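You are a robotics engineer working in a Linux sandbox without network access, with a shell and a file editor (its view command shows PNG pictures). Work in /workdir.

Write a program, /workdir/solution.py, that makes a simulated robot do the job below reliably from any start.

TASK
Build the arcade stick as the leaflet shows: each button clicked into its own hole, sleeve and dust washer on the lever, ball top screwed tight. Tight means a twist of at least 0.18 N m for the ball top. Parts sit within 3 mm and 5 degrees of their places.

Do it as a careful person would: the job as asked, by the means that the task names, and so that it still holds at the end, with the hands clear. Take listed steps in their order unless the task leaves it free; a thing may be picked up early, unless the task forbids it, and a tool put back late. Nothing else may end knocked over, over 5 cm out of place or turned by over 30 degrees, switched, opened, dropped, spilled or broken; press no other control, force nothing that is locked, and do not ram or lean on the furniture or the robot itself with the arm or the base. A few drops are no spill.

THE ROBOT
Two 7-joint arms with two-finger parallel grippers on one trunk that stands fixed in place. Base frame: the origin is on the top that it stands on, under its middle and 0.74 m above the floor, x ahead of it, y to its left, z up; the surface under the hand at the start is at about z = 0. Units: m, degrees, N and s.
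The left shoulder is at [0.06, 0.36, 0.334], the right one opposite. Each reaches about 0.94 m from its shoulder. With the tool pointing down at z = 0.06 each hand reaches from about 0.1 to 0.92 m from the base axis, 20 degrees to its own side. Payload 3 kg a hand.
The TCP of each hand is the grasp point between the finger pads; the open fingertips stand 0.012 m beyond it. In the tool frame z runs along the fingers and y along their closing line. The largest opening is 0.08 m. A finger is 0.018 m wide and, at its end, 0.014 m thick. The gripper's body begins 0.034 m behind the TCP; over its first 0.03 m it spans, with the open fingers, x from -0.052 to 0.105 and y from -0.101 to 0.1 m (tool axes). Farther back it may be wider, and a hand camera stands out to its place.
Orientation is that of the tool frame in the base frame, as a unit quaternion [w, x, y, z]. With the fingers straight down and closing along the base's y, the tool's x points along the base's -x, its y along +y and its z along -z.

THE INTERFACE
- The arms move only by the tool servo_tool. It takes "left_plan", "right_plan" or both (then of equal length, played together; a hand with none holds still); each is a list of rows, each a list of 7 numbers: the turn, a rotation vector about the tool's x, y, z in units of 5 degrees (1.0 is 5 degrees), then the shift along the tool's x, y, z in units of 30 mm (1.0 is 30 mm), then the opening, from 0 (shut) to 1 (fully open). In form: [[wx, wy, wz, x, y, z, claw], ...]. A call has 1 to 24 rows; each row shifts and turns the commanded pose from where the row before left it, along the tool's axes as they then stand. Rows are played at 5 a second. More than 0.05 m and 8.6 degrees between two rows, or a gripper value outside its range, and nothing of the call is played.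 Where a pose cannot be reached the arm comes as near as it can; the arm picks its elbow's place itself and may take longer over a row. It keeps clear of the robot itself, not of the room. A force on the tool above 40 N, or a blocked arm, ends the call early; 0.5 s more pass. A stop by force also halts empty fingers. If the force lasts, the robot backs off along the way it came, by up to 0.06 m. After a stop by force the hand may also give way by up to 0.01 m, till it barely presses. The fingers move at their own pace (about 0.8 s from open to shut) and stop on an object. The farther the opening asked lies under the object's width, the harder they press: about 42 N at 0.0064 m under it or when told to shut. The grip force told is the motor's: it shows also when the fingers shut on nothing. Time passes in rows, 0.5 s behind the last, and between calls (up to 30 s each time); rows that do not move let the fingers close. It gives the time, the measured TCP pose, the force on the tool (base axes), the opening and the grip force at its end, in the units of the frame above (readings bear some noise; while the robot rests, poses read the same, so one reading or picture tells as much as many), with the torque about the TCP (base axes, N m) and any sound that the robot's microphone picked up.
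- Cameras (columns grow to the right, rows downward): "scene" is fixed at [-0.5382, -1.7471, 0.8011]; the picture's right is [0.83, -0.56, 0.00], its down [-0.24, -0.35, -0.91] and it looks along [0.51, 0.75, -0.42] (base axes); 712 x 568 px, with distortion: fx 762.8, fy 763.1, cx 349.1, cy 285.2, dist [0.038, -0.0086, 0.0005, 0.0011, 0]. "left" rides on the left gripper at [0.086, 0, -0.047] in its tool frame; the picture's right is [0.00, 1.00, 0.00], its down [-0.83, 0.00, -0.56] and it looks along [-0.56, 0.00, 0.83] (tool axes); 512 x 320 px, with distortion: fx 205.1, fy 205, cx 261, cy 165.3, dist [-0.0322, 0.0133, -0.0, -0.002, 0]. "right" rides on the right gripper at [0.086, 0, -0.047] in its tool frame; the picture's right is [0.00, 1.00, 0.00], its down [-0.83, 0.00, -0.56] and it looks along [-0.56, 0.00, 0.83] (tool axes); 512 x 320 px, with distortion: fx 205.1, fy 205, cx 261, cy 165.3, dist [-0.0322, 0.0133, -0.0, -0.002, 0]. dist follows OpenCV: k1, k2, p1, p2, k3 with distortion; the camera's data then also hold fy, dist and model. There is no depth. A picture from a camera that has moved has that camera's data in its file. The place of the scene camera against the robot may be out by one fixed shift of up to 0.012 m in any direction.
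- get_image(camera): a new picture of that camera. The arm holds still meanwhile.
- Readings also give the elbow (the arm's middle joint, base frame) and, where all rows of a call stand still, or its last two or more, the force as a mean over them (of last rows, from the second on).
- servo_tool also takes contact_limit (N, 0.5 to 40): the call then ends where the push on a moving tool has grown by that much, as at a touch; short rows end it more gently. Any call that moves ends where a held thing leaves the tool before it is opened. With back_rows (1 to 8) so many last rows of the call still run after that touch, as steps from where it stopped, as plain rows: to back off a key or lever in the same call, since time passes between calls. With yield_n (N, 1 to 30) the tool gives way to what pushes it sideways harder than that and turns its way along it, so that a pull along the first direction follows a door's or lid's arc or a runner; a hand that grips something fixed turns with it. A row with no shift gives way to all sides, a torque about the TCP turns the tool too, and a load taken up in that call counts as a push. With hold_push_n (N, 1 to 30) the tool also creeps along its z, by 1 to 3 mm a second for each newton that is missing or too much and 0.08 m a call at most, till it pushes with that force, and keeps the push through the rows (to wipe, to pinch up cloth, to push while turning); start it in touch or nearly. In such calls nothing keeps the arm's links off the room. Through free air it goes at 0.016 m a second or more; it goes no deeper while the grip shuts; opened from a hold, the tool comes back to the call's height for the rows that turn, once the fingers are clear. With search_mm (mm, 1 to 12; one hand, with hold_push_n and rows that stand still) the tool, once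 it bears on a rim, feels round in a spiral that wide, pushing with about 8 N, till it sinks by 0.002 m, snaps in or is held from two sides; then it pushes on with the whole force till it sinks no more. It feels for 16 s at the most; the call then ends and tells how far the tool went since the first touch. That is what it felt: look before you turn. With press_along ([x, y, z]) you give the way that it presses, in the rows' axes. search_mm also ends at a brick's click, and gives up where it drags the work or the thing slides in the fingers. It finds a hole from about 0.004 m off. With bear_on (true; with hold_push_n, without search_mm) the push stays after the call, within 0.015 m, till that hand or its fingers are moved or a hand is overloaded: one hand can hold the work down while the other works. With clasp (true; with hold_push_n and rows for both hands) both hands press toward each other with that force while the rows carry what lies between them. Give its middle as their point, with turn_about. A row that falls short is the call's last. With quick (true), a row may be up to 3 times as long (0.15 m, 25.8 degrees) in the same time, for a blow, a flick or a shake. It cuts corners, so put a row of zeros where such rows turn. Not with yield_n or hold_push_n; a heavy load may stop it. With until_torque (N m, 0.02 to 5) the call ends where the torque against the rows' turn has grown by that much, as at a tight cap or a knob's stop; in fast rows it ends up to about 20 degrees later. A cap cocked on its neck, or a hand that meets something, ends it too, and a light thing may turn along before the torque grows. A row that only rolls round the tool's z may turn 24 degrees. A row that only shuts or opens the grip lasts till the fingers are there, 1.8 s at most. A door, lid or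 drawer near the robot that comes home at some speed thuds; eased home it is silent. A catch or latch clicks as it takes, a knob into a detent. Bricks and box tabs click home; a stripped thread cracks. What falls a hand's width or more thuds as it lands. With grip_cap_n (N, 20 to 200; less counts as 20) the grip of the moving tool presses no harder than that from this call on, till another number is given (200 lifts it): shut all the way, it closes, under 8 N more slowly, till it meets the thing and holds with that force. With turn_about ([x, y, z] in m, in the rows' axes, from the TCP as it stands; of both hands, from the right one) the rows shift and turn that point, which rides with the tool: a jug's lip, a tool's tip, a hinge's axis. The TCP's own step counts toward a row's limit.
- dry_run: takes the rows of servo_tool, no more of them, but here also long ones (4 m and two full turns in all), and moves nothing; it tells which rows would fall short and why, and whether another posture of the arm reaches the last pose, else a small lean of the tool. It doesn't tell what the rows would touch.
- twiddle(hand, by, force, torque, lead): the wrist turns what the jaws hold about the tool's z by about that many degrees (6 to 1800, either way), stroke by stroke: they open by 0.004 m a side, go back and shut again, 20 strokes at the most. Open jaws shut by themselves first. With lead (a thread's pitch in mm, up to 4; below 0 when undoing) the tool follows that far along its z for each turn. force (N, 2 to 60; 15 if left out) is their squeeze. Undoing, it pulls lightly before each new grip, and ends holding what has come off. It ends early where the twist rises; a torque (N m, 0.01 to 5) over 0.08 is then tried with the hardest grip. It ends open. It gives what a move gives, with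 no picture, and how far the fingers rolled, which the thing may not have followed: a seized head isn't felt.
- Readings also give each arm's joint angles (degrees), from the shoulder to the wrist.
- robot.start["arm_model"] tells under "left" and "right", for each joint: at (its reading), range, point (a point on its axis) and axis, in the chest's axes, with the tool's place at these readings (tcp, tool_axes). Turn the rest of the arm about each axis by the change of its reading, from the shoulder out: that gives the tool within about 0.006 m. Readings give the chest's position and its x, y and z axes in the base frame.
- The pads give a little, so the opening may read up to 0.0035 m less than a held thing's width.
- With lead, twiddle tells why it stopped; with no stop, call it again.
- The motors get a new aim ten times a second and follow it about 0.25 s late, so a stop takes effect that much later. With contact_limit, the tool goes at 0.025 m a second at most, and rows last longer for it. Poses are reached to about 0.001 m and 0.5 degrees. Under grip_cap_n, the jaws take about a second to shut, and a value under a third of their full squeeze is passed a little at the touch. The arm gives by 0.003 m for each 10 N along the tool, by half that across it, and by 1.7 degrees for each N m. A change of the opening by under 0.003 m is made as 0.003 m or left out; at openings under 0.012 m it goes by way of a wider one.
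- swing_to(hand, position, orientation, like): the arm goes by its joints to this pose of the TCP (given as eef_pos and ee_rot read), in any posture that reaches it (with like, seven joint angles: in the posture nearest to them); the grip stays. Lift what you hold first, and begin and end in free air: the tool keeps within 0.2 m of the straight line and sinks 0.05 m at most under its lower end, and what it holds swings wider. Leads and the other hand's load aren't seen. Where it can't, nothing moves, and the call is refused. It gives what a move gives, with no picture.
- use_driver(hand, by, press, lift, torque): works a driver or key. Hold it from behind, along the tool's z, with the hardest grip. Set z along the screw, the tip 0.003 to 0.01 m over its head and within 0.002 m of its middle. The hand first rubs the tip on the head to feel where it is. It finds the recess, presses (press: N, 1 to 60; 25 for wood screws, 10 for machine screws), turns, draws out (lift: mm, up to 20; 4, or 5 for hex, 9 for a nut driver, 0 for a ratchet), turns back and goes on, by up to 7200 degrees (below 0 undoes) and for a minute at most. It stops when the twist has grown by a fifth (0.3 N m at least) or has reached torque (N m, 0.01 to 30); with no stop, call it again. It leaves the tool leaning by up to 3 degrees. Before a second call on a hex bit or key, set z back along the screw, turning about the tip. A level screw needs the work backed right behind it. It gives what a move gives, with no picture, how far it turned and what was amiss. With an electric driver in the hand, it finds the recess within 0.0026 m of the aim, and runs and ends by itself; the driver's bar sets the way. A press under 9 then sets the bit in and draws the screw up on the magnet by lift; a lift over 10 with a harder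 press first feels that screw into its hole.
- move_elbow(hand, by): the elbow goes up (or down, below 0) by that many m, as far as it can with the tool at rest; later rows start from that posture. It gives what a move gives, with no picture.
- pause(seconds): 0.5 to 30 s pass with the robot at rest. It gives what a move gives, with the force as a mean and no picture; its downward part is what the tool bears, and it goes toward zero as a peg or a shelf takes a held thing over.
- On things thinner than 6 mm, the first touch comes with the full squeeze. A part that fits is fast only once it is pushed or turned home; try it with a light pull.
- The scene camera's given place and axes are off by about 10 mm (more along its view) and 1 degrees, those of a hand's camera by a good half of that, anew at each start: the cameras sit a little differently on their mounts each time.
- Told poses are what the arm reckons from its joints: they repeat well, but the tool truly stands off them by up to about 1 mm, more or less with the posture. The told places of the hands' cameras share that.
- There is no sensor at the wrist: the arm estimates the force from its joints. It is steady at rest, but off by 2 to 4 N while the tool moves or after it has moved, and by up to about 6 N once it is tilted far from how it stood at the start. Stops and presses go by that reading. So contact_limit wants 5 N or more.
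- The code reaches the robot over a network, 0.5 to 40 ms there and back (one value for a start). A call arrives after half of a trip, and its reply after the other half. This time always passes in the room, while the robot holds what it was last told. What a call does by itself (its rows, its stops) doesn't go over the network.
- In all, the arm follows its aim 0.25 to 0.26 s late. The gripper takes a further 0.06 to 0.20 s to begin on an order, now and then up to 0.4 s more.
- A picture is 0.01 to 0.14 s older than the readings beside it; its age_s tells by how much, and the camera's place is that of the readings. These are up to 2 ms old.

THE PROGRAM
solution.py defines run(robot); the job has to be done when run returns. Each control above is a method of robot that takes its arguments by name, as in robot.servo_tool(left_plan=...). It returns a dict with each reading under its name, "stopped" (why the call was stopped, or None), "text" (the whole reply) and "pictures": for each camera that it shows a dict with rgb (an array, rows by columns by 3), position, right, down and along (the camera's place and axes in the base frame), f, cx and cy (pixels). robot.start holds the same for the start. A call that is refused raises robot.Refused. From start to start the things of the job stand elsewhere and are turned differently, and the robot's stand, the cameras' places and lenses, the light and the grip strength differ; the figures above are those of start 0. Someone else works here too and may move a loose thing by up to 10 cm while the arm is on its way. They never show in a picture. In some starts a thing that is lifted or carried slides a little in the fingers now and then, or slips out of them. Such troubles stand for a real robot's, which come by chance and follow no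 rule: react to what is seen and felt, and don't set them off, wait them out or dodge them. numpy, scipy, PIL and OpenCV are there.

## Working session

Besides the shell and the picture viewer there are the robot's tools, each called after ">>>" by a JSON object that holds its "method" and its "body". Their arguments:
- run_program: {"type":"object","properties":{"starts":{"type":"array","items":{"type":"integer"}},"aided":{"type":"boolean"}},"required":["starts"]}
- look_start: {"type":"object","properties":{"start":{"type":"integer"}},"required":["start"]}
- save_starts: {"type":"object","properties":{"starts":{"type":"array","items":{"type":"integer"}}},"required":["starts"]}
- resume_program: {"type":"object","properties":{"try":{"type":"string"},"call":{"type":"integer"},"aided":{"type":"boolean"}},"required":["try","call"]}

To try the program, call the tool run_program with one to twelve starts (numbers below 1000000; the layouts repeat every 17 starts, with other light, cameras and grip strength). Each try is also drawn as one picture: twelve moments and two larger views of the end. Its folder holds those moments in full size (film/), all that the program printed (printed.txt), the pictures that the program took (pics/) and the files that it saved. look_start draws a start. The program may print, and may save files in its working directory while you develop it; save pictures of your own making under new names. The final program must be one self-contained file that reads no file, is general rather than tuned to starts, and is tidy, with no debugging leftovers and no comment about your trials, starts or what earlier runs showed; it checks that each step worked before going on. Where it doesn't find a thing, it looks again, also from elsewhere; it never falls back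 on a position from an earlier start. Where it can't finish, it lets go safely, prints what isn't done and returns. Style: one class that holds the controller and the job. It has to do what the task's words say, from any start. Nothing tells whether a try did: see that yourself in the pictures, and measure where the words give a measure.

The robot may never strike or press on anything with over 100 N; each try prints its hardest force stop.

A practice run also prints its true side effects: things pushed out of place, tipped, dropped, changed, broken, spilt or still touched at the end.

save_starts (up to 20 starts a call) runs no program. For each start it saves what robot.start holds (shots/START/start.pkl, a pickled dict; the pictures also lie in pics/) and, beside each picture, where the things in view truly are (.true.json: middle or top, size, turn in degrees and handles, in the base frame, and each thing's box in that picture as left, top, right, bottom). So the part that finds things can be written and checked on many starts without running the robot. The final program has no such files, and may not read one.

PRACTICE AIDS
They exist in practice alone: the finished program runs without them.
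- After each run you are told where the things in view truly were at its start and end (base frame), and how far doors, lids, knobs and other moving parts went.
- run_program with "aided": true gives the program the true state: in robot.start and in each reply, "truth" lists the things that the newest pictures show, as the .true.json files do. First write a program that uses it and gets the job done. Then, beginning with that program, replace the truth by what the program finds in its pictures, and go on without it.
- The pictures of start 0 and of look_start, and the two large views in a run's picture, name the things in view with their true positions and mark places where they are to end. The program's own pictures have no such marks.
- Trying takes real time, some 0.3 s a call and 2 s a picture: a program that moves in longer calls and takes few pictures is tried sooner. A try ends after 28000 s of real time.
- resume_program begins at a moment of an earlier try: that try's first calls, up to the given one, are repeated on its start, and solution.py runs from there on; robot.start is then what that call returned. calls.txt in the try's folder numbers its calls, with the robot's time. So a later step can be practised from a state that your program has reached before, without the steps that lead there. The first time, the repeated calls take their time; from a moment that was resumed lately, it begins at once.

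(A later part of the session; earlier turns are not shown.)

```bash
cd /workdir && cat src/4_see.py src/5_case.py src/6_room.py
```

```text
    # Pictures

    def picture(self, hand):
        shot = self.act("get_image", camera=hand)["pictures"][hand]
        told = pose(shot["position"])
        told[:3, :3] = np.transpose([shot["right"], shot["down"], shot["along"]])
        lens = np.array([[shot["f"], 0, shot["cx"]], [0, shot.get("fy", shot["f"]), shot["cy"]],
                         [0, 0, 1]])
        return self.develop(SimpleNamespace(
            hand=hand, rgb=np.asarray(shot["rgb"]), told=told, lens=lens,
            distortion=np.array(shot.get("dist", np.zeros(5)), float), tool=self.tool(hand),
            width=self.width(hand), joints={side: self.joints(side) for side in HANDS}))

    def develop(self, view):
        """Balances the colours on the grey fingers and adds the maps that the searches need."""
        fingers = [(0.009, side * (view.width / 2 + y), z)
                   for side in (-1, 1) for y, z in ((0.013, -0.017), (0.016, -0.024))]
        greys = sample(blur(view.rgb, 2), self.pixels(view, carry(view.tool, [fingers])))[0]
        white = self.white.setdefault(view.hand, np.median(greys, 0))
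        view.image = view.rgb * (white.mean() / white)
        view.hue, view.saturation, value = cv2.split(
            cv2.cvtColor(blur(view.image, 0.7), cv2.COLOR_RGB2HSV))
        view.value = value / view.image.mean()
        view.like = cache(lambda name: self.likeness(view, name))
        grey = view.image.mean(2)
        view.vivid = blur(3 * view.image - 2 * grey[..., None], 0.7)
        view.lines = blur(grey, 0.6) - blur(grey, 1.2)
        view.robot = np.zeros(grey.shape, np.float32)
        for hand in HANDS:
            own = hand == view.hand
            centres, radii = self.balls(hand, view.joints[hand][None], view.width if own else OPENING,
                                        np.zeros((0, 4)))
            for centre, radius in zip(carry(np.linalg.inv(self.eye(view)), centres[0]), radii):
                if centre[2] > 0.4 * length(centre) + radius:
                    rim = centre + radius * circle(12) @ facing(centre)[:3, :3].T
                    cv2.fillConvexPoly(view.robot, project(view, rim).round().astype(np.int32), 1)
        return view

    def eye(self, view, mount=None):
        return view.told @ nudged(np.eye(4), self.mount[view.hand] if mount is None else mount)

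    def pixels(self, view, points):
        return project(view, carry(np.linalg.inv(self.eye(view)), points))

    def shown(self, view, pixels, on_robot=False):
        """Whether pixels lie in the picture and, unless they are meant to be on it, off the robot."""
        inside = ((pixels > 2) & (pixels < np.array(view.rgb.shape[1::-1]) - 3)).all(-1)
        column, row = np.moveaxis((pixels * inside[..., None]).round().astype(int), -1, 0)
        return inside & (view.robot[row, column] <= on_robot)

    def gather(self, views, points, images):
        """The mean of the images at each point, over the views that see it, and how many do."""
        total, count = 0, 0
        for view, image in zip(views, images):
            pixels = self.pixels(view, points)
            seen = self.shown(view, pixels) & ~self.hidden(view, points)
            total, count = total + sample(image, pixels) * seen, count + seen
        return total / np.maximum(count, 1), count

    def hidden(self, view, points):
        """Whether the panel or a leaflet lies between the camera and each point."""
        behind = np.zeros(np.shape(points)[:-1], bool)
        plates = [] if self.case is None else [(shifted(self.case, -0.003 * UP), CASE)]
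        for plate, halves in plates + [(leaflet, LEAFLET) for leaflet in self.leaflets]:
            eye, ends = (carry(np.linalg.inv(plate), ends) for ends in (self.eye(view)[:3, 3], points))
            beyond = ends[..., 2:] / eye[2]
            crossing = (ends - eye * beyond) / np.maximum(1 - beyond, 1)
            behind |= (beyond[..., 0] < 0) & (np.abs(crossing) < halves + 0.002).all(-1)
        return behind

    def spot(self, views, name, halves, height):
        """The pose of the level rectangle that is most like the named thing, and its score."""
        points = lattice(np.arange(-0.15, 0.85, 0.005), np.arange(-1.1, 0.7, 0.005), height)
        like = self.gather(views, points, [view.like(name) for view in views])[0]
        patch, scores = lattice(*[np.arange(-36, 37) * 0.005] * 2, 0), []
        for yaw in range(0, 180, 5):
            beyond = (np.abs(carry(pose(yaw=-yaw), patch)) - halves)[..., :2].max(-1)
            inside, around = beyond < 0, (beyond >= 0) & (beyond < 0.02)
            scores.append(cv2.filter2D(like, -1, inside / inside.sum() - around / around.sum()))
        turn, x, y = np.unravel_index(np.argmax(scores), np.shape(scores))
        return pose(points[x, y], 5 * turn), np.max(scores)

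    def align(self, views, things, give, reaches, state=None):
        """Fits a state so that the marks of some things fall on what the pictures show.

        A thing is a pair of functions. place(state, view) is its pose in the camera's frame.
        marks(view, that pose) gives its points, their tangents, and a response to rows of pixels
        across them, which peaks at the mark and passes 1 if that is plain. give is how far each
        entry of the state may plausibly be from zero, reaches how many pixels each round searches.
        Returns the state and, for each thing and view, the share of marks that are met.
        """
        def match(place, marks, view):
            thing, steps = place(state, view), np.arange(-reach, reach + 0.01, 0.125)
            points, tangents, respond = marks(view, thing)
            pixels = project(view, carry(thing, points))
            across = unit(project(view, carry(thing, points + 1e-4 * tangents)) - pixels) @ [[0, -1], [1, 0]]
            response = respond(pixels[:, None] + steps[:, None] * across[:, None], across[:, None])
            peak = (response * (1 - 0.25 * (steps / reach) ** 2 * (reach > 2))).argmax(1)
            plain = (response.max(1) > 1) & (peak > 0) & (peak < len(steps) - 1)
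            lines = np.c_[points, across, (pixels * across).sum(1) + steps[peak], plain]
            return lines[self.shown(view, pixels, on_robot=marks == self.pad_marks)]

        def misses(trial):
            return [(project(view, carry(place(trial, view), lines[:, :3])) * lines[:, 3:5]).sum(1) - lines[:, 5]
                    for (place, _, view), lines in zip(sights, matches)]

        sights = [(*thing, view) for thing, view in product(things, views)]
        state = np.zeros(len(give)) if state is None else np.array(state)
        for reach in reaches:
            matches = [match(*sight) for sight in sights]
            plain = np.concatenate(matches)[:, 6]
            for scale in (reach, reach / 3, reach / 5):
                miss = np.concatenate(misses(state))
                slopes = np.array([np.concatenate(misses(state + 1e-3 * step)) - miss
                                   for step in np.diag(give)]) * 1e3
                weighted = slopes * plain / (1 + (miss / scale) ** 2)
                state -= give * np.linalg.solve(weighted @ slopes.T + np.eye(len(give)),
                                                weighted @ miss + state / give)
        self.last = matches, misses(state)
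        return state, np.array([(lines[:, 6] / (1 + (miss / 0.4 / reach) ** 4)).sum() / max(len(miss), 12)
                                for lines, miss in zip(matches, misses(state))])

    def blocked(self, tools, target, but=None):
        """For each pose of a tool, whether something stands between its camera and the target."""
        lenses = carry(np.asarray(tools), [LENS])
        sights = target + np.linspace(0.15, 0.95, 17)[:, None] * (lenses - target)
        return prism_distance(sights, self.obstacles(but)).min((1, 2)) < 0.008

    def look(self, hand, target, distance, yaw=0, tilt=LENS_TILT, name=None):
        """Takes a picture of the target from a new place, as near to that side as the arm can."""
        options = list(product((0, 20, -20, 45, -45, 75, -75, 120, -120, 180),
                               (0, -15, 15, -30, 30), (0, 0.05, 0.12)))
        tools = []
        for turn, nod, back in options:
            tool = hand_pose((0, 0, 0), yaw + turn, tilt + nod)
            aim = tool @ pose(LENS, 0, -LENS_TILT) @ [0.08 * distance, 0, distance + back, 1]
            tools.append(shifted(tool, target - aim[:3]))
        tools = np.array(tools)
        self.park(OTHER[hand])
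        costs, joints = self.rate(hand, tools[:, None], self.obstacles(), None, self.load[hand])
        costs += np.abs(options) @ [1 / 40, 1 / 25, 10] + length(joints - self.joints(hand)) / 200
        costs += 4 * ramp(length(carry(tools - self.tool(hand), [LENS])[:, 0]), 0.1, 0.03)
        costs += 2 * ramp(tools[:, 0, 3], 0.15, 0.03) + self.mishaps * self.random.random(len(costs))
        costs += 0 if name is None else 5 * self.blocked(tools, target, name)
        if not np.isfinite(costs.min()):
            raise RuntimeError(f"the {hand} camera can't be brought there")
        self.swing(hand, joints[costs.argmin()])
        return self.picture(hand)

    # Finding the case

    def case_marks(self, view, case):
        """The white rings on the panel, as far as no button and no held part hides them."""
        spokes = np.tile(circle(40), (len(RINGS), 1))
        rings = np.repeat(RINGS, 40, 0)
        points = rings * [1, 1, 0] + rings[:, 2:] * spokes
        sight = np.linalg.inv(case)[:3, 3] - points
        free = np.ones(len(points), bool)
        for name, (radius, height) in product(HOLES, ((0.0175, 0.0035), (0.013, 0.009))):
            if name in self.done:
                free &= length((points + sight * height / sight[:, 2:])[:, :2] - HOLES[name]) > radius
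        for *centre, radius in self.load[view.hand]:
            centre = carry(np.linalg.inv(self.eye(view) @ case) @ view.tool, centre)
            free &= length(np.cross(centre - points, unit(sight))) > radius
        return points[free], np.cross(UP, spokes[free]), lambda pixels, _: sample(view.lines, pixels) / 2.5

    def pad_marks(self, view, _):
        """The edges of the black pads on the grey fingers."""
        edges = np.linspace(PAD_EDGE[:-1], PAD_EDGE[1:], 16)[3:-3].reshape(-1, 3) + (0, view.width / 2, 0)
        tangents = np.tile(unit(np.diff(PAD_EDGE, axis=0)), (10, 1))
        grey = blur(view.image.mean(2), 0.6)
        return (np.r_[edges, edges * (1, -1, 1)], np.r_[tangents, tangents * (-1, 1, -1)],
                lambda pixels, out: (sample(grey, pixels + out) - sample(grey, pixels - out)) / 15)

    def fit_case(self, view, guess, give, reaches):
        """The case's pose near the guess, or None if the picture doesn't bear it out."""
        def place(state, view):
            return np.linalg.inv(self.eye(view)) @ nudged(guess, state)

        state, met = self.align([view], [(place, self.case_marks)],
                                give * np.array([1, 1, 1, FIXED, FIXED, 5]), reaches)
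        return nudged(guess, state) if met[0] > 0.5 else None

    def sight_case(self, view):
        """The case's pose as this one picture has it, or None."""
        guess = self.spot([view], "case", CASE - 0.008, PANEL)[0]
        lines = blur(np.clip(view.lines, -3, 8), 0.8)
        shifts = lattice(*[np.arange(-0.024, 0.025, 0.002)] * 2, 0).reshape(-1, 1, 3)
        best = -np.inf
        for flip, turn, rise in product((0, 180), np.arange(-6, 7, 1.5), (-0.008, 0, 0.008)):
            trial = guess @ pose(rise * UP, flip + turn)
            points = self.case_marks(view, np.linalg.inv(self.eye(view)) @ trial)[0][0][::2]
            pixels = self.pixels(view, carry(trial, points) + shifts)
            scores = (sample(lines, pixels) * self.shown(view, pixels)).mean(1)
            if scores.max() > best:
                best, case = scores.max(), shifted(trial, shifts[scores.argmax(), 0])
        return self.fit_case(view, case, 0.01, (3, 2, 1.5))

    def calibrate(self, views, sightings):
        """Finds how a camera sits on its mount, and the case, from views of the case and the pads."""
        def place(state, view):
            return np.linalg.inv(self.eye(view, state[:6])) @ nudged(case, state[6:])

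        def pads(state, view):
            return np.linalg.inv(self.eye(view, state[:6])) @ view.tool

        case = shifted(sightings[-1], (PANEL - sightings[-1][2, 3]) * UP)
        give = np.array([0.008] * 3 + [0.01] * 3 + [0.02, 0.02, 2e-4, FIXED, FIXED, 0.05])
        slopes = np.concatenate([np.c_[
            view.told[:3, :3], np.cross(view.told[:3, :3].T, case[:3, 3] - view.told[:3, 3]).T,
            -np.eye(3), np.zeros((3, 3))] for view in views]) * give / 0.001
        gaps = np.concatenate([case[:3, 3] - seen[:3, 3] for seen in sightings]) / 0.001
        state = give * np.linalg.solve(slopes.T @ slopes + np.eye(12), slopes.T @ gaps)
        state, met = self.align(views, [(place, self.case_marks), (pads, self.pad_marks)], give,
                                (6, 3, 2, 1.5), state)
        return state[:6], nudged(case, state[6:]), met

    # Finding what is in the way

    def leaflet_marks(self, view, _):
        """The rim of a white leaflet."""
        def respond(pixels, out):
            return 25 * np.min([sample(paper, pixels - inner * out) - sample(paper, pixels + outer * out)
                                for inner, outer in ((0.75, 0.75), (1.5, 3))], 0)

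        paper = blur(view.image[..., 2] / view.image.mean(), 0.5)
        corners = np.array([(1, 1, 0), (1, -1, 0), (-1, -1, 0), (-1, 1, 0), (1, 1, 0)]) * LEAFLET
        rim = np.linspace(corners[:-1], corners[1:], 22)[1:-1].reshape(-1, 3)
        return rim, np.tile(unit(np.diff(corners, axis=0)), (20, 1)), respond

    def find_leaflets(self, views):
        """The poses of the leaflets that face the robot."""
        def place(state, view):
            return np.linalg.inv(self.eye(view)) @ nudged(plate, state)

        cell, rises = 0.004, np.linspace(-1, 1, 9)
        xs, ys = np.arange(0.2, 0.8, cell), np.arange(-1.5, 0.8, cell)
        height = -LEAFLET[0] * np.sin(np.radians(LEAFLET_PITCH))
        papers = [cv2.morphologyEx(blur(view.image[..., 2] / view.image.mean(), 0.5),
                                   cv2.MORPH_CLOSE, np.ones((3, 3))) for view in views]
        slopes = np.zeros((len(rises), 2, len(xs), len(ys)))
        for slope, rise in zip(slopes, rises):
            count = 0.5
            for view, paper in zip(views, papers):
                pixels = self.pixels(view, lattice(xs, ys, height * (1 + rise)))
                seen = self.shown(view, pixels)
                slope += np.clip(np.gradient(blur(sample(paper, pixels), 0.8)), -0.05, 0.05) * seen
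                count = count + seen
            slope /= 0.05 * count
        marks = [(k, side, 1, -side) for k in range(len(rises)) for side in (-1, 1)] + [
            (k, side, 0, -rises[k]) for k in (0, -1) for side in np.linspace(-0.9, 0.9, 10)]
        yaws = np.arange(-20, 21, 2)
        scores = np.zeros((len(yaws), len(xs), len(ys)))
        for (score, yaw), (k, side, axis, sign) in product(zip(scores, yaws), marks):
            offset = carry(pose(yaw=yaw, pitch=LEAFLET_PITCH), LEAFLET * (rises[k], side, 0))[:2]
            score += sign * np.roll(slopes[k, axis], -np.round(offset / cell).astype(int), (0, 1))
        leaflets = []
        while scores.max() > 0.37 * len(marks):
            turn, x, y = np.unravel_index(scores.argmax(), scores.shape)
            plate = pose((xs[x], ys[y], height), yaws[turn], LEAFLET_PITCH)
            state, _ = self.align(views, [(place, self.leaflet_marks)],
                                  np.array([0.01, 0.01, FIXED, FIXED, FIXED, 0.03]), (4, 2))
            leaflets.append(nudged(plate, state))
            scores[..., np.abs(ys - ys[y]) < 2 * LEAFLET[1] - 0.02] = 0
        return leaflets

    def map_room(self, views):
        """Replaces the first, cautious idea of the room by what the views show."""
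        self.leaflets = self.find_leaflets(views)
        self.scenery = []
        for plate in self.leaflets:
            prop = plate @ pose(pitch=-LEAFLET_PITCH) @ pose((0.06, 0, -plate[2, 3]))
            self.scenery += [prism(plate, LEAFLET), prism(prop, (0.06, 0.15, plate[2, 3] + 0.01))]
        points = lattice(np.arange(0.14, WALLS[0], 0.005), np.arange(-1, WALLS[1], 0.005), 0)
        wood, desk = (self.gather(views, points, [view.like(kind) for view in views])[0]
                      for kind in ("wood", "desk"))
        bare = wood + desk * (desk[12:60].sum(0) > 0.3 * wood[12:60].sum(0))
        lined, _ = self.gather(views, points, [
            cv2.dilate(length(view.vivid - blur(view.vivid, 3)), np.ones((3, 3))) for view in views])
        known = [prism(self.case, CASE)] + [
            prism(plate @ pose(pitch=-LEAFLET_PITCH) @ pose((0.2, 0, 0)), (0.28, LEAFLET[1], 1))
            for plate in self.leaflets] + self.find_block(views)
        self.bare = points[::6, ::6][cv2.erode(bare * (lined < 30), np.ones((13, 13)))[::6, ::6] > 0.7]
        strange = (bare < 0.25) & (points[..., 0] > 0.2) & (prism_distance(points, known).min(-1) > 0.01)
        strange = cv2.morphologyEx(strange.astype(np.uint8), cv2.MORPH_OPEN, np.ones((11, 11)))
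        for first in range(0, len(points), 8):
            band = strange[first:first + 8]
            for y, x, across, deep, _ in cv2.connectedComponentsWithStats(band)[2][1:]:
                near, far = points[first + x, y], points[first + x + deep - 1, y + across - 1]
                height = np.interp(far[0], (0.55, 0.63), (0.07, 0.29))
                self.scenery.append(prism(pose((near + far) / 2), (far - near) / 2 + (0.003, 0.003, height)))

    def find_block(self, views):
        """Notes where the peg block stands, if the views show it."""
        middle, score = self.spot(views, "block", BLOCK, BLOCK[2])
        self.block = [prism(shifted(middle, -BLOCK[2] * UP), BLOCK)] + [
            prism(middle @ pose((x, 0, 0)), (0.008, 0.008, 0.017), 0.008) for x in (-0.07, 0.07)]
        self.block *= bool(score > 0.3)
        return self.block
```

```bash
cd /workdir && cat src/7_parts.py src/8_survey.py
```

```text
    # Finding the parts

    def likeness(self, view, name):
        """For each pixel, from 0 to 1, how well it has the colour of the named thing."""
        if name in COLOURS:
            hue, spread, least = COLOURS[name]
            off = ((view.hue - hue + 180) % 360 - 180) / spread
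            return (np.clip(1 - off ** 4, 0, 1) * ramp(view.saturation, least, least + 0.14)
                    * ramp(view.value, 0.1, 0.2))
        if name in ("wood", "desk"):
            wooden = (np.abs(view.hue - 36) < 12) & (view.saturation > 0.14) & (view.saturation < 0.55)
            return (wooden if name == "wood" else view.saturation <= 0.14) * ramp(view.value, 0.6, 0.8)
        grey = ramp(view.saturation, 0.26, 0.14)
        return grey * (ramp(view.value, 0.3, 0.6) if name == "white" else ramp(view.value, 1.3, 0.9))

    def part_marks(self, name, view, part):
        """A part's outline against its background."""
        def respond(pixels, out):
            inner, outer = sample(view.vivid, pixels - out), sample(view.vivid, pixels + out)
            contrast = length(inner - outer) / (length(inner + outer).mean(1)[:, None] + 100)
            crest = contrast >= np.maximum(np.roll(contrast, 1, 1), np.roll(contrast, -1, 1))
            within = np.max([sample(like, pixels - k * out) for k in (1, 3)], 0)
            beyond = sample(like, pixels + 2 * out)
            return 10 * np.tanh(6 * contrast) * crest * (0.15 + within) * (1 - 0.8 * beyond)

        like, points = view.like(name), surface(name)
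        sunk = self.hidden(view, carry(self.eye(view) @ part, points) - 0.003 * UP)
        points = points if sunk.mean() > 0.9 else points[~sunk]
        flat = project(view, carry(part, points))
        flat = (flat - flat.mean(0)) @ np.linalg.inv(np.linalg.cholesky(np.cov(flat.T) + 1e-6 * np.eye(2))).T
        sector = (np.arctan2(flat[:, 1], flat[:, 0]) * 20 / np.pi % 40).astype(int)
        order = np.argsort(sector + length(flat) / 100)
        points = points[order[np.diff(sector[order], append=99) > 0]]
        return points, unit(np.roll(points, -1, 0) - np.roll(points, 1, 0)), respond

    def fit_part(self, name, views, guess, give, reaches=(6, 3, 2.5)):
        """A part's pose near the guess, and how well each view bears it out.

        give is how far it may be shifted along its own axes and turned about them.
        """
        def place(state, view):
            return np.linalg.inv(self.eye(view)) @ guess @ nudged(np.eye(4), state)

        state, met = self.align(views, [(place, partial(self.part_marks, name))],
                                np.maximum(np.r_[give, np.zeros(6 - len(give))], FIXED), reaches)
        return guess @ nudged(np.eye(4), state), met

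    def candidates(self, name, views):
        """The likeliest places of a loose part, best first: blobs of its colour and size."""
        shape, sizes = SHAPES[name], 2.5 * 1.4 ** np.arange(8)
        blobs = []
        for view in views:
            like = view.like(name)
            if name in ("white", "washer"):
                like = like * (ramp(view.value, 0.5, 1.7) if name == "white" else ramp(view.value, 0.1, 0.35))
            rows, columns = np.indices(like.shape)
            sights = np.stack([columns, rows, np.ones_like(rows)], -1) @ np.linalg.inv(view.lens).T
            eye = self.eye(view)
            size = (shape.size * view.lens[0, 0] * np.maximum(-sights @ eye[2, :3], 0.1)
                    / (eye[2, 3] - 0.03) * np.sqrt(length(sights)))
            steps = np.clip(np.log(size / sizes[0]) / np.log(1.4), 0, len(sizes) - 1).round()
            blob = np.zeros_like(like)
            for step in np.unique(steps).astype(int):
                soft = blur(like, 0.3 * sizes[step])
                around = np.sort([np.roll(soft, offset, (0, 1)) for offset in
                                  (1.7 * sizes[step] * circle(8)[:, :2]).round().astype(int)], 0)
                blob += (steps == step) * (blur(like, 0.6 * sizes[step]) - around[5:].mean(0))
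            blobs.append(np.maximum(blob, 0))
        points = lattice(np.arange(-0.05, WALLS[0], 0.004), np.arange(-1, WALLS[1], 0.004), 0)
        from_case = prism_distance(points + 0.01 * UP, [prism(self.case, CASE)])[..., 0]
        layers = [points + (height + PANEL * (from_case < 0))[..., None] * UP
                  for height in (0.004, 0.016, 0.026)]
        scores = np.array([mean * count / (count + 1.0) for mean, count in
                           (self.gather(views, layer, blobs) for layer in layers)])
        scores *= ramp(from_case, 0.8, 0.25) * (prism_distance(points, self.scenery).min(-1) > -0.01)
        if name == "sleeve" and "ball" in self.parts:
            scores *= length((points - self.parts["ball"][:3, 3])[..., :2]) > 0.022
        found = []
        while len(found) < 3 and scores.max() > 0.05:
            layer, x, y = np.unravel_index(scores.argmax(), scores.shape)
            found.append(layers[layer][x, y])
            scores[:, length(points - points[x, y]) < 0.04] = 0
        return found

    # Looking round

    def find_case(self):
        """Looks for the case from above, first where it was last seen."""
        places = [(0.33, y, 0) for y in (-0.3, 0.05, -0.6, 0.35, -0.15)]
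        if self.case is not None:
            places.insert(0, self.case[:3, 3])
        for place in places:
            hand = self.hand_for(place)
            case = self.sight_case(self.look(hand, place, 0.28 if place[2] else 0.5, 0, 30))
            if case is not None:
                self.case = shifted(case, (PANEL - case[2, 3]) * UP)
                return
        raise RuntimeError("the case can't be found")

    def sweep(self, hand):
        """Wide views of the table on this hand's side of the case."""
        side = 1 if hand == "left" else -1
        y = self.case[1, 3] + 0.2 * side
        return [self.look(hand, (x, y, 0), distance, yaw * side, tilt) for x, distance, yaw, tilt
                in ((0.25, 0.42, 0, 34), (0.48, 0.5, 0, 10), (0.48, 0.48, -90, 34))]

    def tour(self, hand):
        """Calibrates a hand's camera on the case; returns the wide views taken on the way."""
        for _ in range(4):
            wide = self.sweep(hand)
            near = [self.look(hand, self.case[:3, 3], 0.26, yaw, tilt)
                    for yaw, tilt in ((-70, 10), (0, 30), (70, 10), (0, -5))]
            sightings = [(view, self.sight_case(view)) for view in wide + near]
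            sightings = [(view, case) for view, case in sightings if case is not None]
            if len(sightings) >= 4:
                mount, case, met = self.calibrate(*zip(*sightings))
                if met.min() > 0.4:
                    self.mount[hand], self.case = mount, case
                    return wide
            self.find_case()
        raise RuntimeError(f"the {hand} camera doesn't show the case plainly")

    def survey(self):
        """Finds the case, how the cameras sit, what is in the way and where the parts are."""
        for hand in HANDS:
            tool = self.tool(hand)
            self.move(hand, shifted(tool, max(0.4 - tool[2, 3], 0.01) * UP))
        self.find_case()
        views = self.tour("right") + self.tour("left")
        self.map_room(views)
        self.spot_parts(views)
        return True

    def spot_parts(self, views):
        """Notes for each loose part where the views suggest that it is."""
        for name in reversed([name for name in SHAPES if name not in self.done]):
            self.hints[name] = self.candidates(name, views)
            self.parts.pop(name, None)
            if self.hints[name]:
                self.parts[name] = self.fit_part(name, views, pose(self.hints[name][0]),
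                                                 [0.01] * 3 + [FIXED] * 3, (4, 2, 1.5))[0]

    def hand_for(self, place):
        """The hand that is at ease at a place; one that is already at work is preferred."""
        def unease(hand):
            reach = length((place - self.shoulder[hand])[:2])
            return (np.interp(reach, (0.13, 0.25, 0.45, 0.65, 0.95), (0.7, 0.15, 0, 0.15, 0.7))
                    + 0.1 * self.parked(hand) + 0.05 * self.mishaps * self.random.random())

        return min(HANDS, key=unease) if self.held is None else self.held.hand

    def locate(self, name):
        """Finds a part's pose from close by, searching the table if it isn't where it was."""
        for again in (False, True):
            if again:
                self.find_case()
                self.spot_parts(self.sweep("right") + self.sweep("left"))
            known = [self.parts.pop(name)[:3, 3]] if name in self.parts else []
            for place in known + self.hints.pop(name, []):
                hand = self.hand_for(place)
                yaw = bearing(place - self.shoulder[hand]) + self.random.uniform(-20, 20)
                views = [self.look(hand, place, 0.2, yaw + turn, -2, name) for turn in (-55, 55)]
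                part = self.recognise(name, views, place)
                if part is None:
                    continue
                self.parts[name] = part
                if name == "ball":
                    views += [self.look(hand, part[:3, 3], 0.2, yaw + turn, tilt, name)
                              for turn, tilt in ((130, -15), (0, 80), (-130, -15))]
                    self.parts[name] = self.find_bore(part, views)
                return
        raise RuntimeError("it can't be found")

    def support(self, place):
        """The height of what lies under a place."""
        tops = [prism(shifted(self.case, -PANEL * UP), CASE)] + self.block[:1]
        return max([0] + [top[14] for top in tops if prism_distance(place * [1, 1, 0], [top]) < 0])

    def recognise(self, name, views, expected):
        """A part's pose in close views, or None. It is tried in each way that it can lie."""
        shape, best, score = SHAPES[name], None, 0.5
        places = [expected] + self.candidates(name, views)
        for (tilt, height), place in product(shape.rests + ((0, shape.seat),), places):
            floor, lying = self.support(place), 0 < tilt < 180
            if (tilt, height) not in shape.rests and floor < 0.9 * PANEL:
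                continue
            for yaw in range(0, 360, 45 if lying else 360):
                part = pose((*place[:2], floor + height), yaw, tilt)
                part, met = self.fit_part(name, views, part, [*level(part, 0.01) + 0.002, 0.5 * lying,
                                                              0.05 * lying], (9, 5, 3, 2.5))
                if not lying and abs(part[2, 3] - floor - height) < 0.005:
                    part[2, 3] = floor + height
                    part, met = self.fit_part(name, views, part, level(part, 0.01), (3, 2.5))
                merit = met.mean() - 0.08 * bool(tilt) - ramp(abs(part[2, 3] - floor - height), 0.003, 0.05)
                if merit > score:
                    best, score = part, merit
                if score > 0.75:
                    return best
        return best

    def find_bore(self, ball, views):
        """The ball's pose with its foot at the dark bore; unseen, that is taken to be underneath."""
        spokes = unit(self.random.normal(size=(90, 90, 3)))
        points = ball[:3, 3] + BALL.foot * spokes
        dark, seen = 0, 0.3
        for view in views:
            red = blur(view.image[..., 0], 0.5) + 10
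            hollow = blur(1 - red / cv2.morphologyEx(red, cv2.MORPH_CLOSE, np.ones((11, 11))), 0.8)
            pixels = self.pixels(view, points)
            weight = self.shown(view, pixels) * ramp(
                (spokes * unit(self.eye(view)[:3, 3] - points)).sum(-1), 0.2, 0.6)
            dark, seen = dark + weight * sample(hollow, pixels), seen + weight
        scores = (dark / seen).ravel()
        self.bore = scores.max()
        if scores.max() > 0.25:
            self.balked = 0
            return facing(-spokes.reshape(-1, 3)[scores.argmax()], ball[:3, 3])
        if self.balked > 1:
            self.balked = 1
            return pose(ball[:3, 3], self.random.uniform(0, 360), 90)
        return ball
```

```bash
cd /workdir && cat src/9_job.py; cat dev/hook.py dev/build.sh dev/sub.py dev/lg.sh
```

```text
    # Planning

    def seat(self, name):
        """A part's pose in the finished stick."""
        return self.case @ pose((*HOLES.get(name, LEVER), SHAPES[name].seat))

    def choose(self, hand, ways, name, opening, extra=0):
        """The plan for the best of these ways; those near a way that has failed are shunned."""
        ways, obstacles = np.array(ways), self.obstacles(but=name)
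        extra = extra + np.zeros(len(ways))
        for tried in self.tried:
            apart = length(((ways[:, -1] - tried.way[-1]) * [1.5, 1.5, 4, 60]).reshape(-1, 16))
            extra += 6 * np.exp(-apart ** 2) * (tried.hand == hand)
        gaps = self.room(carry(ways[:, -1], HAND_BALLS[:, :3]), obstacles) - HAND_BALLS[:, 3]
        least = extra + cramp(gaps.min(1))
        likely = np.argsort(least)[:np.clip(np.isfinite(least).sum(), 1, 150)]
        costs, joints = self.rate(hand, ways[likely], obstacles, opening)
        costs += extra[likely] + length(joints - self.joints(hand)) / 400
        best = costs.argmin()
        return SimpleNamespace(hand=hand, cost=costs[best], way=ways[likely[best]], joints=joints[best],
                               opening=opening)

    def plan_grasp(self, hand, name, tilts, grip):
        """The best way down to a loose part, to meet it with that point of the tool."""
        shape, part = SHAPES[name], self.parts[name]
        target, axis = carry(part, shape.hold * UP), part[:3, 2]
        tools = np.array([hand_pose(target, bearing(axis) + yaw, tilt) @ pose(-grip)
                          for yaw, tilt in product(range(0, 360, 10), tilts)])
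        lowest = carry(tools, [(-0.009, 0, FINGERTIP), (0.009, 0, FINGERTIP)])[..., 2].min(1)
        tools[:, 2, 3] += np.maximum(self.support(part[:3, 3]) + 0.002 - lowest, 0)
        lifted = shifted(tools, 0.025 * UP)
        ways = np.stack([lifted @ pose(-0.025 * UP), lifted, tools], 1)
        extra = lean(-tools[:, :3, 2]) / 30 + 10 * np.abs(tools[:, :3, 1] @ axis) + 150 * length(grip[:2])
        extra += lean(-axis @ tools[:, :3, :3]) / 3 * (lean(axis) > 15)
        extra += 4 * self.blocked(ways[:, 0], part[:3, 3], name)
        return self.choose(hand, ways, name, min(2 * (shape.radius + abs(grip[1])) + GAPE, OPENING), extra)

    def plan_insertion(self, hand, name, held=None):
        """The best way to bring a part to its seat that is held like this, or squarely."""
        shape = SHAPES[name]
        held = pose((GROOVE + shape.hold) * UP, 0, 180) if held is None else held
        ways = [[self.seat(name) @ pose(rise * UP, yaw) @ np.linalg.inv(held)
                 for rise in (shape.entry + 0.02, shape.drop)] for yaw in range(0, 360, 10)]
        slant = lean(-held[:3, 2])
        if name == "ball":
            ways = [way + [way[-1] @ pose(yaw=turn) for turn in range(25, STROKE + 1, 25)] for way in ways]
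            return self.choose(hand, ways, name, shape.release, 0 if slant < 3 else np.inf)
        ways += [[above, shifted(below, rise * UP)] for rise in (0.004, 0.008) for above, below in ways]
        return self.choose(hand, ways, name, shape.release, slant / 10 + np.repeat((0, 1.5, 5), 36))

    def plan_staging(self, name):
        """The best way to stand the held part on a free spot, or at least to turn it toward that."""
        shape = SHAPES[name]
        reach = length((self.bare[:, None] - list(self.shoulder.values()))[..., :2])
        room = prism_distance(self.bare + 0.02 * UP, self.stand + self.obstacles(but=name)).min(1)
        strain = (((reach - 0.5) / 0.25) ** 4).sum(1) + 8 * ramp(room, 0.09, 0.02) ** 2
        ways, extra = [], []
        for tilt in np.unique(np.outer((-1, 1), (0, shape.totter / 2, shape.totter, 75, 95))):
            depth = -carry(pose(pitch=tilt), surface(name))[:, 2].min()
            for spot, yaw in product(np.argsort(strain)[:8], range(0, 360, 30)):
                tool = pose(self.bare[spot] + depth * UP, yaw, tilt) @ np.linalg.inv(self.held.part)
                tool[2, 3] = max(tool[2, 3], FINGERTIP + 0.004)
                ways.append([shifted(tool, 0.05 * UP), tool])
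                extra.append(strain[spot] + abs(tilt) / 4)
        return self.choose(self.held.hand, ways, name, shape.release, np.array(extra))

    def plan_taking(self, name):
        """The grasp from which a part gets most easily to its seat."""
        easiest = cheapest(self.plan_insertion(hand, name) for hand in HANDS).cost
        plans, fallen = [], lean(self.parts[name][:3, 2]) > 15
        for tilt in TILTS:
            for hand in HANDS:
                plan = self.plan_grasp(hand, name, [tilt], GROOVE * UP)
                onward = np.inf
                if np.isfinite(plan.cost) and not fallen:
                    held = between_pads(SHAPES[name], plan.way[-1], self.parts[name])
                    onward = self.plan_insertion(hand, name, held).cost
                plan.rough = onward >= easiest + DETOUR
                plan.cost += DETOUR if plan.rough else onward - easiest
                plans.append(plan)
            if cheapest(plans).cost < min(abs(tilt) / 8 + 1, DETOUR):
                break
        if cheapest(plans).cost > 2.5 * DETOUR:
            for hand, grip in product(HANDS, CORNERS):
                plan = self.plan_grasp(hand, name, TILTS, grip)
                plan.rough, plan.cost = True, plan.cost + (1 + 2 * fallen) * DETOUR
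                plans.append(plan)
        return cheapest(plans)

    # Handling a part

    def approach(self, plan):
        """Brings the tool to the start of a plan's way and checks that it can go on from there."""
        if not np.isfinite(plan.cost):
            raise RuntimeError("no arm can get there")
        self.tried.append(plan)
        if self.held is None:
            self.grip(plan.hand, plan.opening)
        self.park(OTHER[plan.hand])
        self.swing(plan.hand, plan.joints)
        rows = self.rows(plan.hand, plan.way[1:], 1, 90)
        if f"{plan.hand} hand would fall short" in self.act("dry_run", **{f"{plan.hand}_plan": rows.tolist()}):
            raise RuntimeError(f"the {plan.hand} arm would fall short")

    def take(self, name):
        """Picks a loose part up."""
        plan = self.plan_taking(name)
        hand, expected = plan.hand, self.parts[name]
        self.approach(plan)
        part, met = self.fit_part(name, [self.picture(hand)], expected, level(expected, 0.002))
        if met[0] < 0.3:
            self.tried.pop()
            raise RuntimeError("it isn't where it was")
        above, lifted, grasp = shifted(plan.way, (part - expected)[:3, 3] * [1, 1, 0])
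        self.parts[name] = part
        if self.glide(hand, lifted, grasp, pace=0.004, contact_limit=9):
            raise RuntimeError("the fingers met something on their way down")
        self.move(hand, grasp, within=0.001)
        if part[2, 3] - self.support(part[:3, 3]) < 0.005:
            self.feel(hand, shifted(grasp, -0.006 * UP), 5, pace=0.0006)
        self.grip(hand, 0)
        if not self.holds(hand):
            self.grip(hand, plan.opening)
            raise RuntimeError("the fingers didn't close on it")
        self.hold(hand, name, self.parts.pop(name), plan.rough)
        self.tried.pop()
        self.move(hand, lifted, above, pace=0.008)

    def holds(self, hand):
        return self.width(hand) > 0.001

    def hold(self, hand, name, part, rough):
        """Notes how a part lies in a hand; a rough hold is good only for setting it down."""
        shape = SHAPES[name]
        part = between_pads(shape, self.tool(hand), part)
        rough |= not -0.005 < self.width(hand) - 2 * shape.radius < 0.001
        self.held = SimpleNamespace(hand=hand, name=name, part=part, rough=rough)
        self.load[hand] = np.array([(*carry(part, height * UP), shape.radius)
                                    for height in (0, shape.radius - shape.foot)])

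    def check_hold(self, name, view):
        """Follows a part that has slid in the fingers; returns whether it has stayed put."""
        expected = view.tool @ self.held.part
        fits = [self.fit_part(name, [view], shifted(expected, slide * self.eye(view)[:3, 1]),
                              [0.002, 0.001, 0.002], (8, 4, 2.5)) for slide in np.linspace(-0.008, 0.008, 5)]
        part, met = max(fits, key=lambda fit: fit[1][0] - 8 * length((fit[0] - expected)[:3, 3]))
        before, after = (self.pixels(view, carry(either, surface(name))) for either in (expected, part))
        if met[0] > 0.35 and length(after - before).mean() < 4:
            return True
        self.hold(view.hand, name, part, rough=name != "washer" or met[0] < 0.35)
        return False

    def check_case(self, view):
        """Follows the case; where it has been moved, the step has to begin anew."""
        case = self.fit_case(view, self.case, 0.002, (6, 3, 2, 1.5))
        if case is None:
            self.tried.clear()
            self.find_case()
            raise RuntimeError("the case isn't where it was")
        self.case = case

    def check_seat(self, name, view):
        """Checks that a picture shows a part in its place."""
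        part, met = self.fit_part(name, [view], self.seat(name), [0.001, 0.001, 0.002])
        if met[0] < 0.3 or length((part - self.seat(name))[:3, 3]) > 0.004:
            self.placed = False
            raise RuntimeError("it isn't seen in its place")

    def release(self, name):
        hand = self.held.hand
        part = self.tool(hand) @ self.held.part
        self.held, self.load[hand] = None, np.zeros((0, 4))
        self.parts[name] = pose((*part[:2, 3], self.support(part[:3, 3]) + SHAPES[name].foot))
        self.grip(hand, SHAPES[name].release)
        self.move(hand, shifted(self.tool(hand), 0.04 * UP), pace=0.01)

    def set_down(self, name):
        """Stands the held part on a free spot, to be taken anew from there."""
        plan = self.plan_staging(name)
        self.approach(plan)
        if self.feel(plan.hand, shifted(plan.way[-1], 0.008 * UP), 7, pace=0.004) < 0.002:
            self.feel(plan.hand, shifted(plan.way[-1], -0.004 * UP), 5, pace=0.0008)
        self.tried.pop()
        self.release(name)

    def insert(self, name):
        """Lowers the held part into its hole or onto the lever, and lets go of it there."""
        hand, shape = self.held.hand, SHAPES[name]
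        plan = self.plan_insertion(hand, name, self.held.part)
        if plan.cost >= cheapest(self.plan_insertion(side, name) for side in HANDS).cost + 2 * DETOUR:
            self.held.rough = True
            return
        drop = ((plan.way[1] @ self.held.part) - self.seat(name))[2, 3]
        self.approach(plan)
        view = self.picture(hand)
        self.check_case(view)
        if not self.check_hold(name, view):
            self.tried.pop()
            return
        seated = shifted(plan.way[0], (self.seat(name) - plan.way[0] @ self.held.part)[:3, 3])
        self.move(hand, shifted(seated, (shape.entry + 0.004) * UP), pace=0.006, within=0.0008)
        goal = shifted(seated, drop * UP)
        self.held.rough = True
        if self.feel(hand, goal, 8) > 0.0025:
            self.bear_down(hand, 8, 3, search_mm=4)
            if self.tool(hand)[2, 3] - goal[2, 3] > 0.0025:
                self.balked += 1
                raise RuntimeError("it doesn't go in")
        if name == "ball":
            self.start_thread(hand)
        self.tried.pop()
        self.placed = True
        self.release(name)

    def start_thread(self, hand):
        """Gives the ball top its first turn and tries with a light pull whether it has caught."""
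        self.roll(hand, STROKE, hold_push_n=5)
        height = self.tool(hand)[2, 3]
        self.play(hand, [[0, 0, 0, 0, 0, -0.04, 0]] * 4)
        if self.tool(hand)[2, 3] - height > 0.0025:
            self.balked += 1
            raise RuntimeError("the thread hasn't caught")
        self.play(hand, [[0, 0, 0, 0, 0, 0.04, 0]] * 3)
        self.turned = STROKE

    # Fastening a part

    def hover(self, name, plan):
        """Brings the empty hand over a part in the case; returns the plan's way as the case is now."""
        planned = self.seat(name)
        self.approach(plan)
        self.check_case(self.picture(plan.hand))
        self.parts[name] = self.seat(name)
        return shifted(plan.way, (self.seat(name) - planned)[:3, 3])

    def press(self, name):
        """Pushes a part home with the fingertips: a button until it clicks, the washer until it is flat."""
        shape = SHAPES[name]
        top = carry(self.seat(name), shape.top * UP)
        options = list(product(range(0, 360, 15), (0, 12, -12, 24) if name in HOLES else (0,)))
        ways = [[hand_pose(top + rise * UP, yaw, tilt) @ pose(-FINGERTIP * UP) for rise in (0.045, 0)]
                for yaw, tilt in options]
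        plan = cheapest(self.choose(hand, ways, name, shape.straddle,
                                    np.abs(options)[:, 1] / 8 + self.parked(hand)) for hand in HANDS)
        hand, (above, goal) = plan.hand, self.hover(name, plan)
        self.feel(hand, shifted(goal, 0.005 * UP), 7, pace=0.004)
        for force in shape.push:
            proud = self.feel(hand, shifted(goal, -0.012 * UP), force, pace=0.001) - 0.012
            if "snap" in self.sounds or proud < -0.007:
                break
        self.move(hand, above, pace=0.01)
        if "snap" not in self.sounds:
            if proud > 0.002:
                self.balked += 1
                self.placed = self.balked % 2 == 1
                raise RuntimeError("it doesn't go down")
            self.check_seat(name, self.picture(hand))

    def screw(self, name):
        """Turns the ball top, stroke by stroke, until it withstands more than the twist that is tight."""
        plan = cheapest(self.plan_insertion(hand, name) for hand in HANDS)
        hand, (above, start, *_) = plan.hand, self.hover(name, plan)
        if self.feel(hand, start, 9, pace=0.004) > 0.003:
            raise RuntimeError("the fingers met something on their way down")
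        idle = []
        while self.turned < 2 * THREAD:
            steps = 10 if self.turned >= THREAD else 1
            self.grip(hand, 0)
            if abs(self.width(hand) - 2 * BALL.radius) > 0.005:
                self.placed = False
                self.grip(hand, BALL.release)
                raise RuntimeError("it has left the lever")
            twists = [self.roll(hand, STROKE / steps) for _ in range(steps)]
            self.turned += STROKE
            self.grip(hand, BALL.release)
            idle += [self.roll(hand, -STROKE / steps) for _ in range(steps)]
            twist = np.mean(twists) - np.mean(idle)
            if steps > 1 and twist > 1.2 * TIGHT:
                self.move(hand, shifted(above, 0.01 * UP), pace=0.01)
                self.check_seat(name, self.picture(hand))
                print(f"The ball top is tightened with about {twist:.2f} N m.")
                return
            self.move(hand, shifted(start, -BALL.drop * min(self.turned / THREAD, 1) * UP))
        raise RuntimeError("it doesn't get tight")

    # The job

    def advance(self, name):
        """Does the next thing that a part needs; returns whether it is fast in its place now."""
        if self.placed:
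            if name == "ball":
                self.screw(name)
            elif name == "sleeve":
                place = self.seat(name)[:3, 3]
                view = self.look(self.hand_for(place), place, 0.18, 0, 0, name)
                self.check_case(view)
                self.check_seat(name, view)
            else:
                self.press(name)
            return True
        if self.held is None:
            self.locate(name)
            offset = (self.parts[name] - self.seat(name))[:3, 3]
            self.placed = length(offset[:2]) < 0.005 and offset[2] < SHAPES[name].proud
            if not self.placed:
                self.take(name)
        elif self.held.rough:
            self.set_down(name)
        else:
            self.insert(name)
        return False

    def back_off(self):
        """After a mishap: takes the hands up from the work and notes if a part was lost."""
        for hand in HANDS:
            if self.tool(hand)[2, 3] < 0.12:
                self.glide(hand, shifted(self.tool(hand), 0.035 * UP), pace=0.004, contact_limit=12)
        if self.held is not None:
            self.act("pause", seconds=1)
            if not self.holds(self.held.hand):
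                self.release(self.held.name)
        if self.mishaps % 3 == 0:
            self.find_case()

    def withdraw(self):
        """Puts down what is still held and takes the hands clear of the work."""
        if self.held is not None:
            self.set_down(self.held.name)
        for hand in sorted(HANDS, key=lambda hand: -self.tool(hand)[2, 3]):
            self.park(hand)
        return True

    def persist(self, label, step):
        """Repeats a step until it is through, backing off after mishaps; returns whether it got there."""
        self.tried, self.sounds, self.placed = [], "", False
        self.mishaps = self.balked = handled = 0
        for _ in range(40):
            try:
                if handled < self.mishaps:
                    handled = self.mishaps
                    self.back_off()
                if step():
                    return True
            except (RuntimeError, self.robot.Refused) as trouble:
                print(f"{label}: {trouble}")
                self.mishaps += 1
                if self.mishaps == 10:
                    break
        return False

    def build(self):
        if self.persist("survey", self.survey):
            for name in SHAPES:
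                if not self.persist(name, partial(self.advance, name)):
                    break
                self.done.append(name)
        self.persist("withdrawing", self.withdraw)
        missing = [name for name in SHAPES if name not in self.done]
        print(f"Not fitted: {', '.join(missing)}." if missing else "The arcade stick is built.")


def run(robot):
    ArcadeStickBuilder(robot).build()


# ---------------- development hooks ----------------
import pickle as _pk, time as _tm, traceback as _tb
np.set_printoptions(suppress=True, precision=4, linewidth=220)
_log = open("log.txt", "w")
_print=print
def log(*a): _print(*a, file=_log, flush=True)
_B = ArcadeStickBuilder
_act, _pic = _B.act, _B.picture
_B.ncall = 0; _B.npic = 0
def _act2(self, control, **k):
    self.ncall += 1
    t0=_tm.time()
    try:
        r = _act(self, control, **k)
    except self.robot.Refused as e:
        self.ncall -= 1; log("  REFUSED %.1fs"%(_tm.time()-t0), control, str(e)[:200], np.round(k.get("like", 0)), np.round(k.get("position", 0), 3)); raise
    if control == "dry_run":
        if any("would fall" in a for a in r): log("  DRY", r["text"][:200])
    elif control != "get_image":
        h = k.get("hand") or ("left" if "left_plan" in k else "right")
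        ex = {a: v for a, v in r.items() if not a.startswith(("left_", "right_", "chest", "left joints", "right joints")) and a not in ("time", "text", "pictures", "truth", "stops so far") and v}
        op = {a: v for a, v in k.items() if a not in ("hand", "position", "orientation", "like") and "plan" not in a}
        if control == "swing_to": op = "dq %.0f" % np.abs(self.joints(h) - k["like"]).max(), self.joints(h).round().tolist()
        log(f"  #{self.ncall} t={r.get('time', 0):.1f} {control[:5]} {h[0]} n{len(k.get(h + '_plan', []))}", self.tool(h)[:3, 3], "w", self.width(h), "F", np.array(self.readings[h+"_ft_force"]), "T", self.readings[h + "_ft_torque"], op or "", ex or "")
    return r
def _pic2(self, hand):
    v = _pic(self, hand)
    v.truth = self.readings.get("truth"); v.n = self.npic; self.npic += 1
    v.tag = "/".join(f.name for f in _tb.extract_stack()[:-1] if f.name not in ("new", "look"))[-28:]
    d = {k: getattr(v, k) for k in ("hand", "rgb", "told", "lens", "distortion", "tool", "width", "joints", "truth", "n", "tag")}
    d["state"] = _pk.dumps({k: getattr(self, k, None) for k in ("mount", "case", "parts", "done", "scenery", "leaflets", "block", "bare", "white", "held", "load", "opening", "hints")})
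    with open("views.pkl", "ab") as f: _pk.dump(d, f)
    log(f"  #{self.ncall} PIC {v.n} {hand} {v.tag}")
    return v
_B.act, _B.picture = _act2, _pic2
def _short(n): return {'shaft':'sleeve','dust':'washer','arcade':'case'}.get(n.split()[0],n.split()[0])
def tru(b,name):
    for t in b.readings.get('truth') or []:
        if _short(t['name'])==name and any(k in t['name'] for k in('button','ball','washer','sleeve','case')):
            return f"TRUE {t['centre']} tilt {t.get('tilt')} yaw {t.get('yaw')} z {t.get('foot_top_z')}"
    return ''
def _wrap(fn,after):
    old=getattr(_B,fn)
    def new(self,*a,**k):
        t=_tm.process_time(); r=old(self,*a,**k); s=after(self,r,*a,**k)
        if s is not None: log(f"{fn} [{_tm.process_time()-t:.1f}s]",*s)
        return r
    setattr(_B,fn,new)
_wrap('fit_part',lambda s,r,n,v,g,*a,**k:(n,len(v),r[0][:3,3],'d',((r[0]-g)[:3,3]*1e3).round(1),'lean %.0f'%lean(r[0][:3,2]),'met',r[1].round(2),tru(s,n)))
_wrap('fit_case',lambda s,r,v,g,gv,*a:None if gv>.005 and r is not None else('NONE',) if r is None else (r[:3,3],'%.2f'%bearing(r[:3,0]),'d',((r-g)[:3,3]*1e3).round(1),tru(s,'case')))
_wrap('calibrate',lambda s,r,*a:(r[0],r[1][:3,3],r[2].round(2)))
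_wrap('plan_taking',lambda s,r,*a:(r.hand,'rough'*bool(r.rough),'roll %.0f'%np.degrees(np.arcsin(r.way[-1][2,1])),'%.1f'%r.cost,'yaw %.0f tilt %.0f'%(bearing(r.way[-1][:3,1])-90,np.degrees(np.arcsin(r.way[-1][2,0]))),r.joints.round()))
_wrap('find_bore',lambda s,r,*a:(s.bore,r[:3,2],lean(r[:3,2]),tru(s,'ball')))
_wrap('recognise',lambda s,r,n,*a:(n,None if r is None else (r[:3,3],r[:3,2]),tru(s,n)))
_wrap('route',lambda s,r,*a:(len(r),) if len(r)>1 else None)
def _inhand(s,r,n,v):
    t=[t for t in v.truth or [] if _short(t['name'])==n and 'plug' not in t['name'] and 'lead' not in t['name']]
    tr=(carry(np.linalg.inv(v.tool),t[0]['centre'])*1e3).round(1) if t else ''
    return n,'held',(s.held.part[:3,3]*1e3).round(1),'slant %.0f'%lean(-s.held.part[:3,2]),'true',tr,t and t[0].get('tilt'),'w',v.width,'grip',s.readings[v.hand+'_grip_force']
_wrap('check_hold',_inhand)
_print=print
def print(*a): log('SAY',*a)
_inst=_B.persist
def _inst2(s,n,f): log('=====',n,'call',s.ncall,'pic',s.npic,'t',s.readings.get('time')); return _inst(s,n,f)
_B.persist=_inst2
def run(robot):
    t0=_tm.time(); b=ArcadeStickBuilder(robot)
    try: b.build()
    except Exception: log(_tb.format_exc()); _print('EXC')
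    _print('real %.0f'%(_tm.time()-t0),'done',len(b.done))
#!/bin/bash
# usage: build.sh [extra dev files]; none -> clean final program
cd /workdir; cat src/*.py "$@" > solution.py; python3 -m py_compile solution.py && wc -l solution.py
import os; os.chdir('/workdir')
def sub(f,a,b,n=1):
    import glob
    f=glob.glob(f'src/{f}*.py')[0] if '/' not in f else f
    s=open(f).read(); assert a in s,(f,a); open(f,'w').write(s.replace(a,b,n))
def method(f,name,new):
    """replace a whole method"""
    import glob,re
    f=glob.glob(f'src/{f}*.py')[0]; s=open(f).read()
    a=s.index(f'    def {name}('); m=re.search(r'\n(    def |    # |def )',s[a+5:]); b=a+5+m.start()+1 if m else len(s)
    open(f,'w').write(s[:a]+(new.strip('\n')+'\n\n' if new else '')+s[b:])
#!/bin/bash
# lg.sh RUNGLOB : compact log
f=$(ls -d /workdir/runs/$1* | tail -1)/log.txt
grep -v "swing\|PIC\|^route\|^fit_part [^ ]* [a-z]* [2-9]" $f | sed "s/stopped in row \([0-9]*\) ([a-z]* hand): the force on the tool changed by as much as was[^\"]*/TOUCH row \1/; s/  */ /g; s/'//g; s/ t=[0-9.]*//; s/ T \[[^]]*\]//; s/, press_along: \[[^]]*\]//; s/array//g" | grep -v REFUSED | sed 's/{contact_limit: \([0-9]*\)}/cl\1/; s/, stopped in row.*//; s/ yaw [-0-9.]* z .*//; s/ \[[0-9.]*s\]//' | cut -c1-${2:-220}
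```

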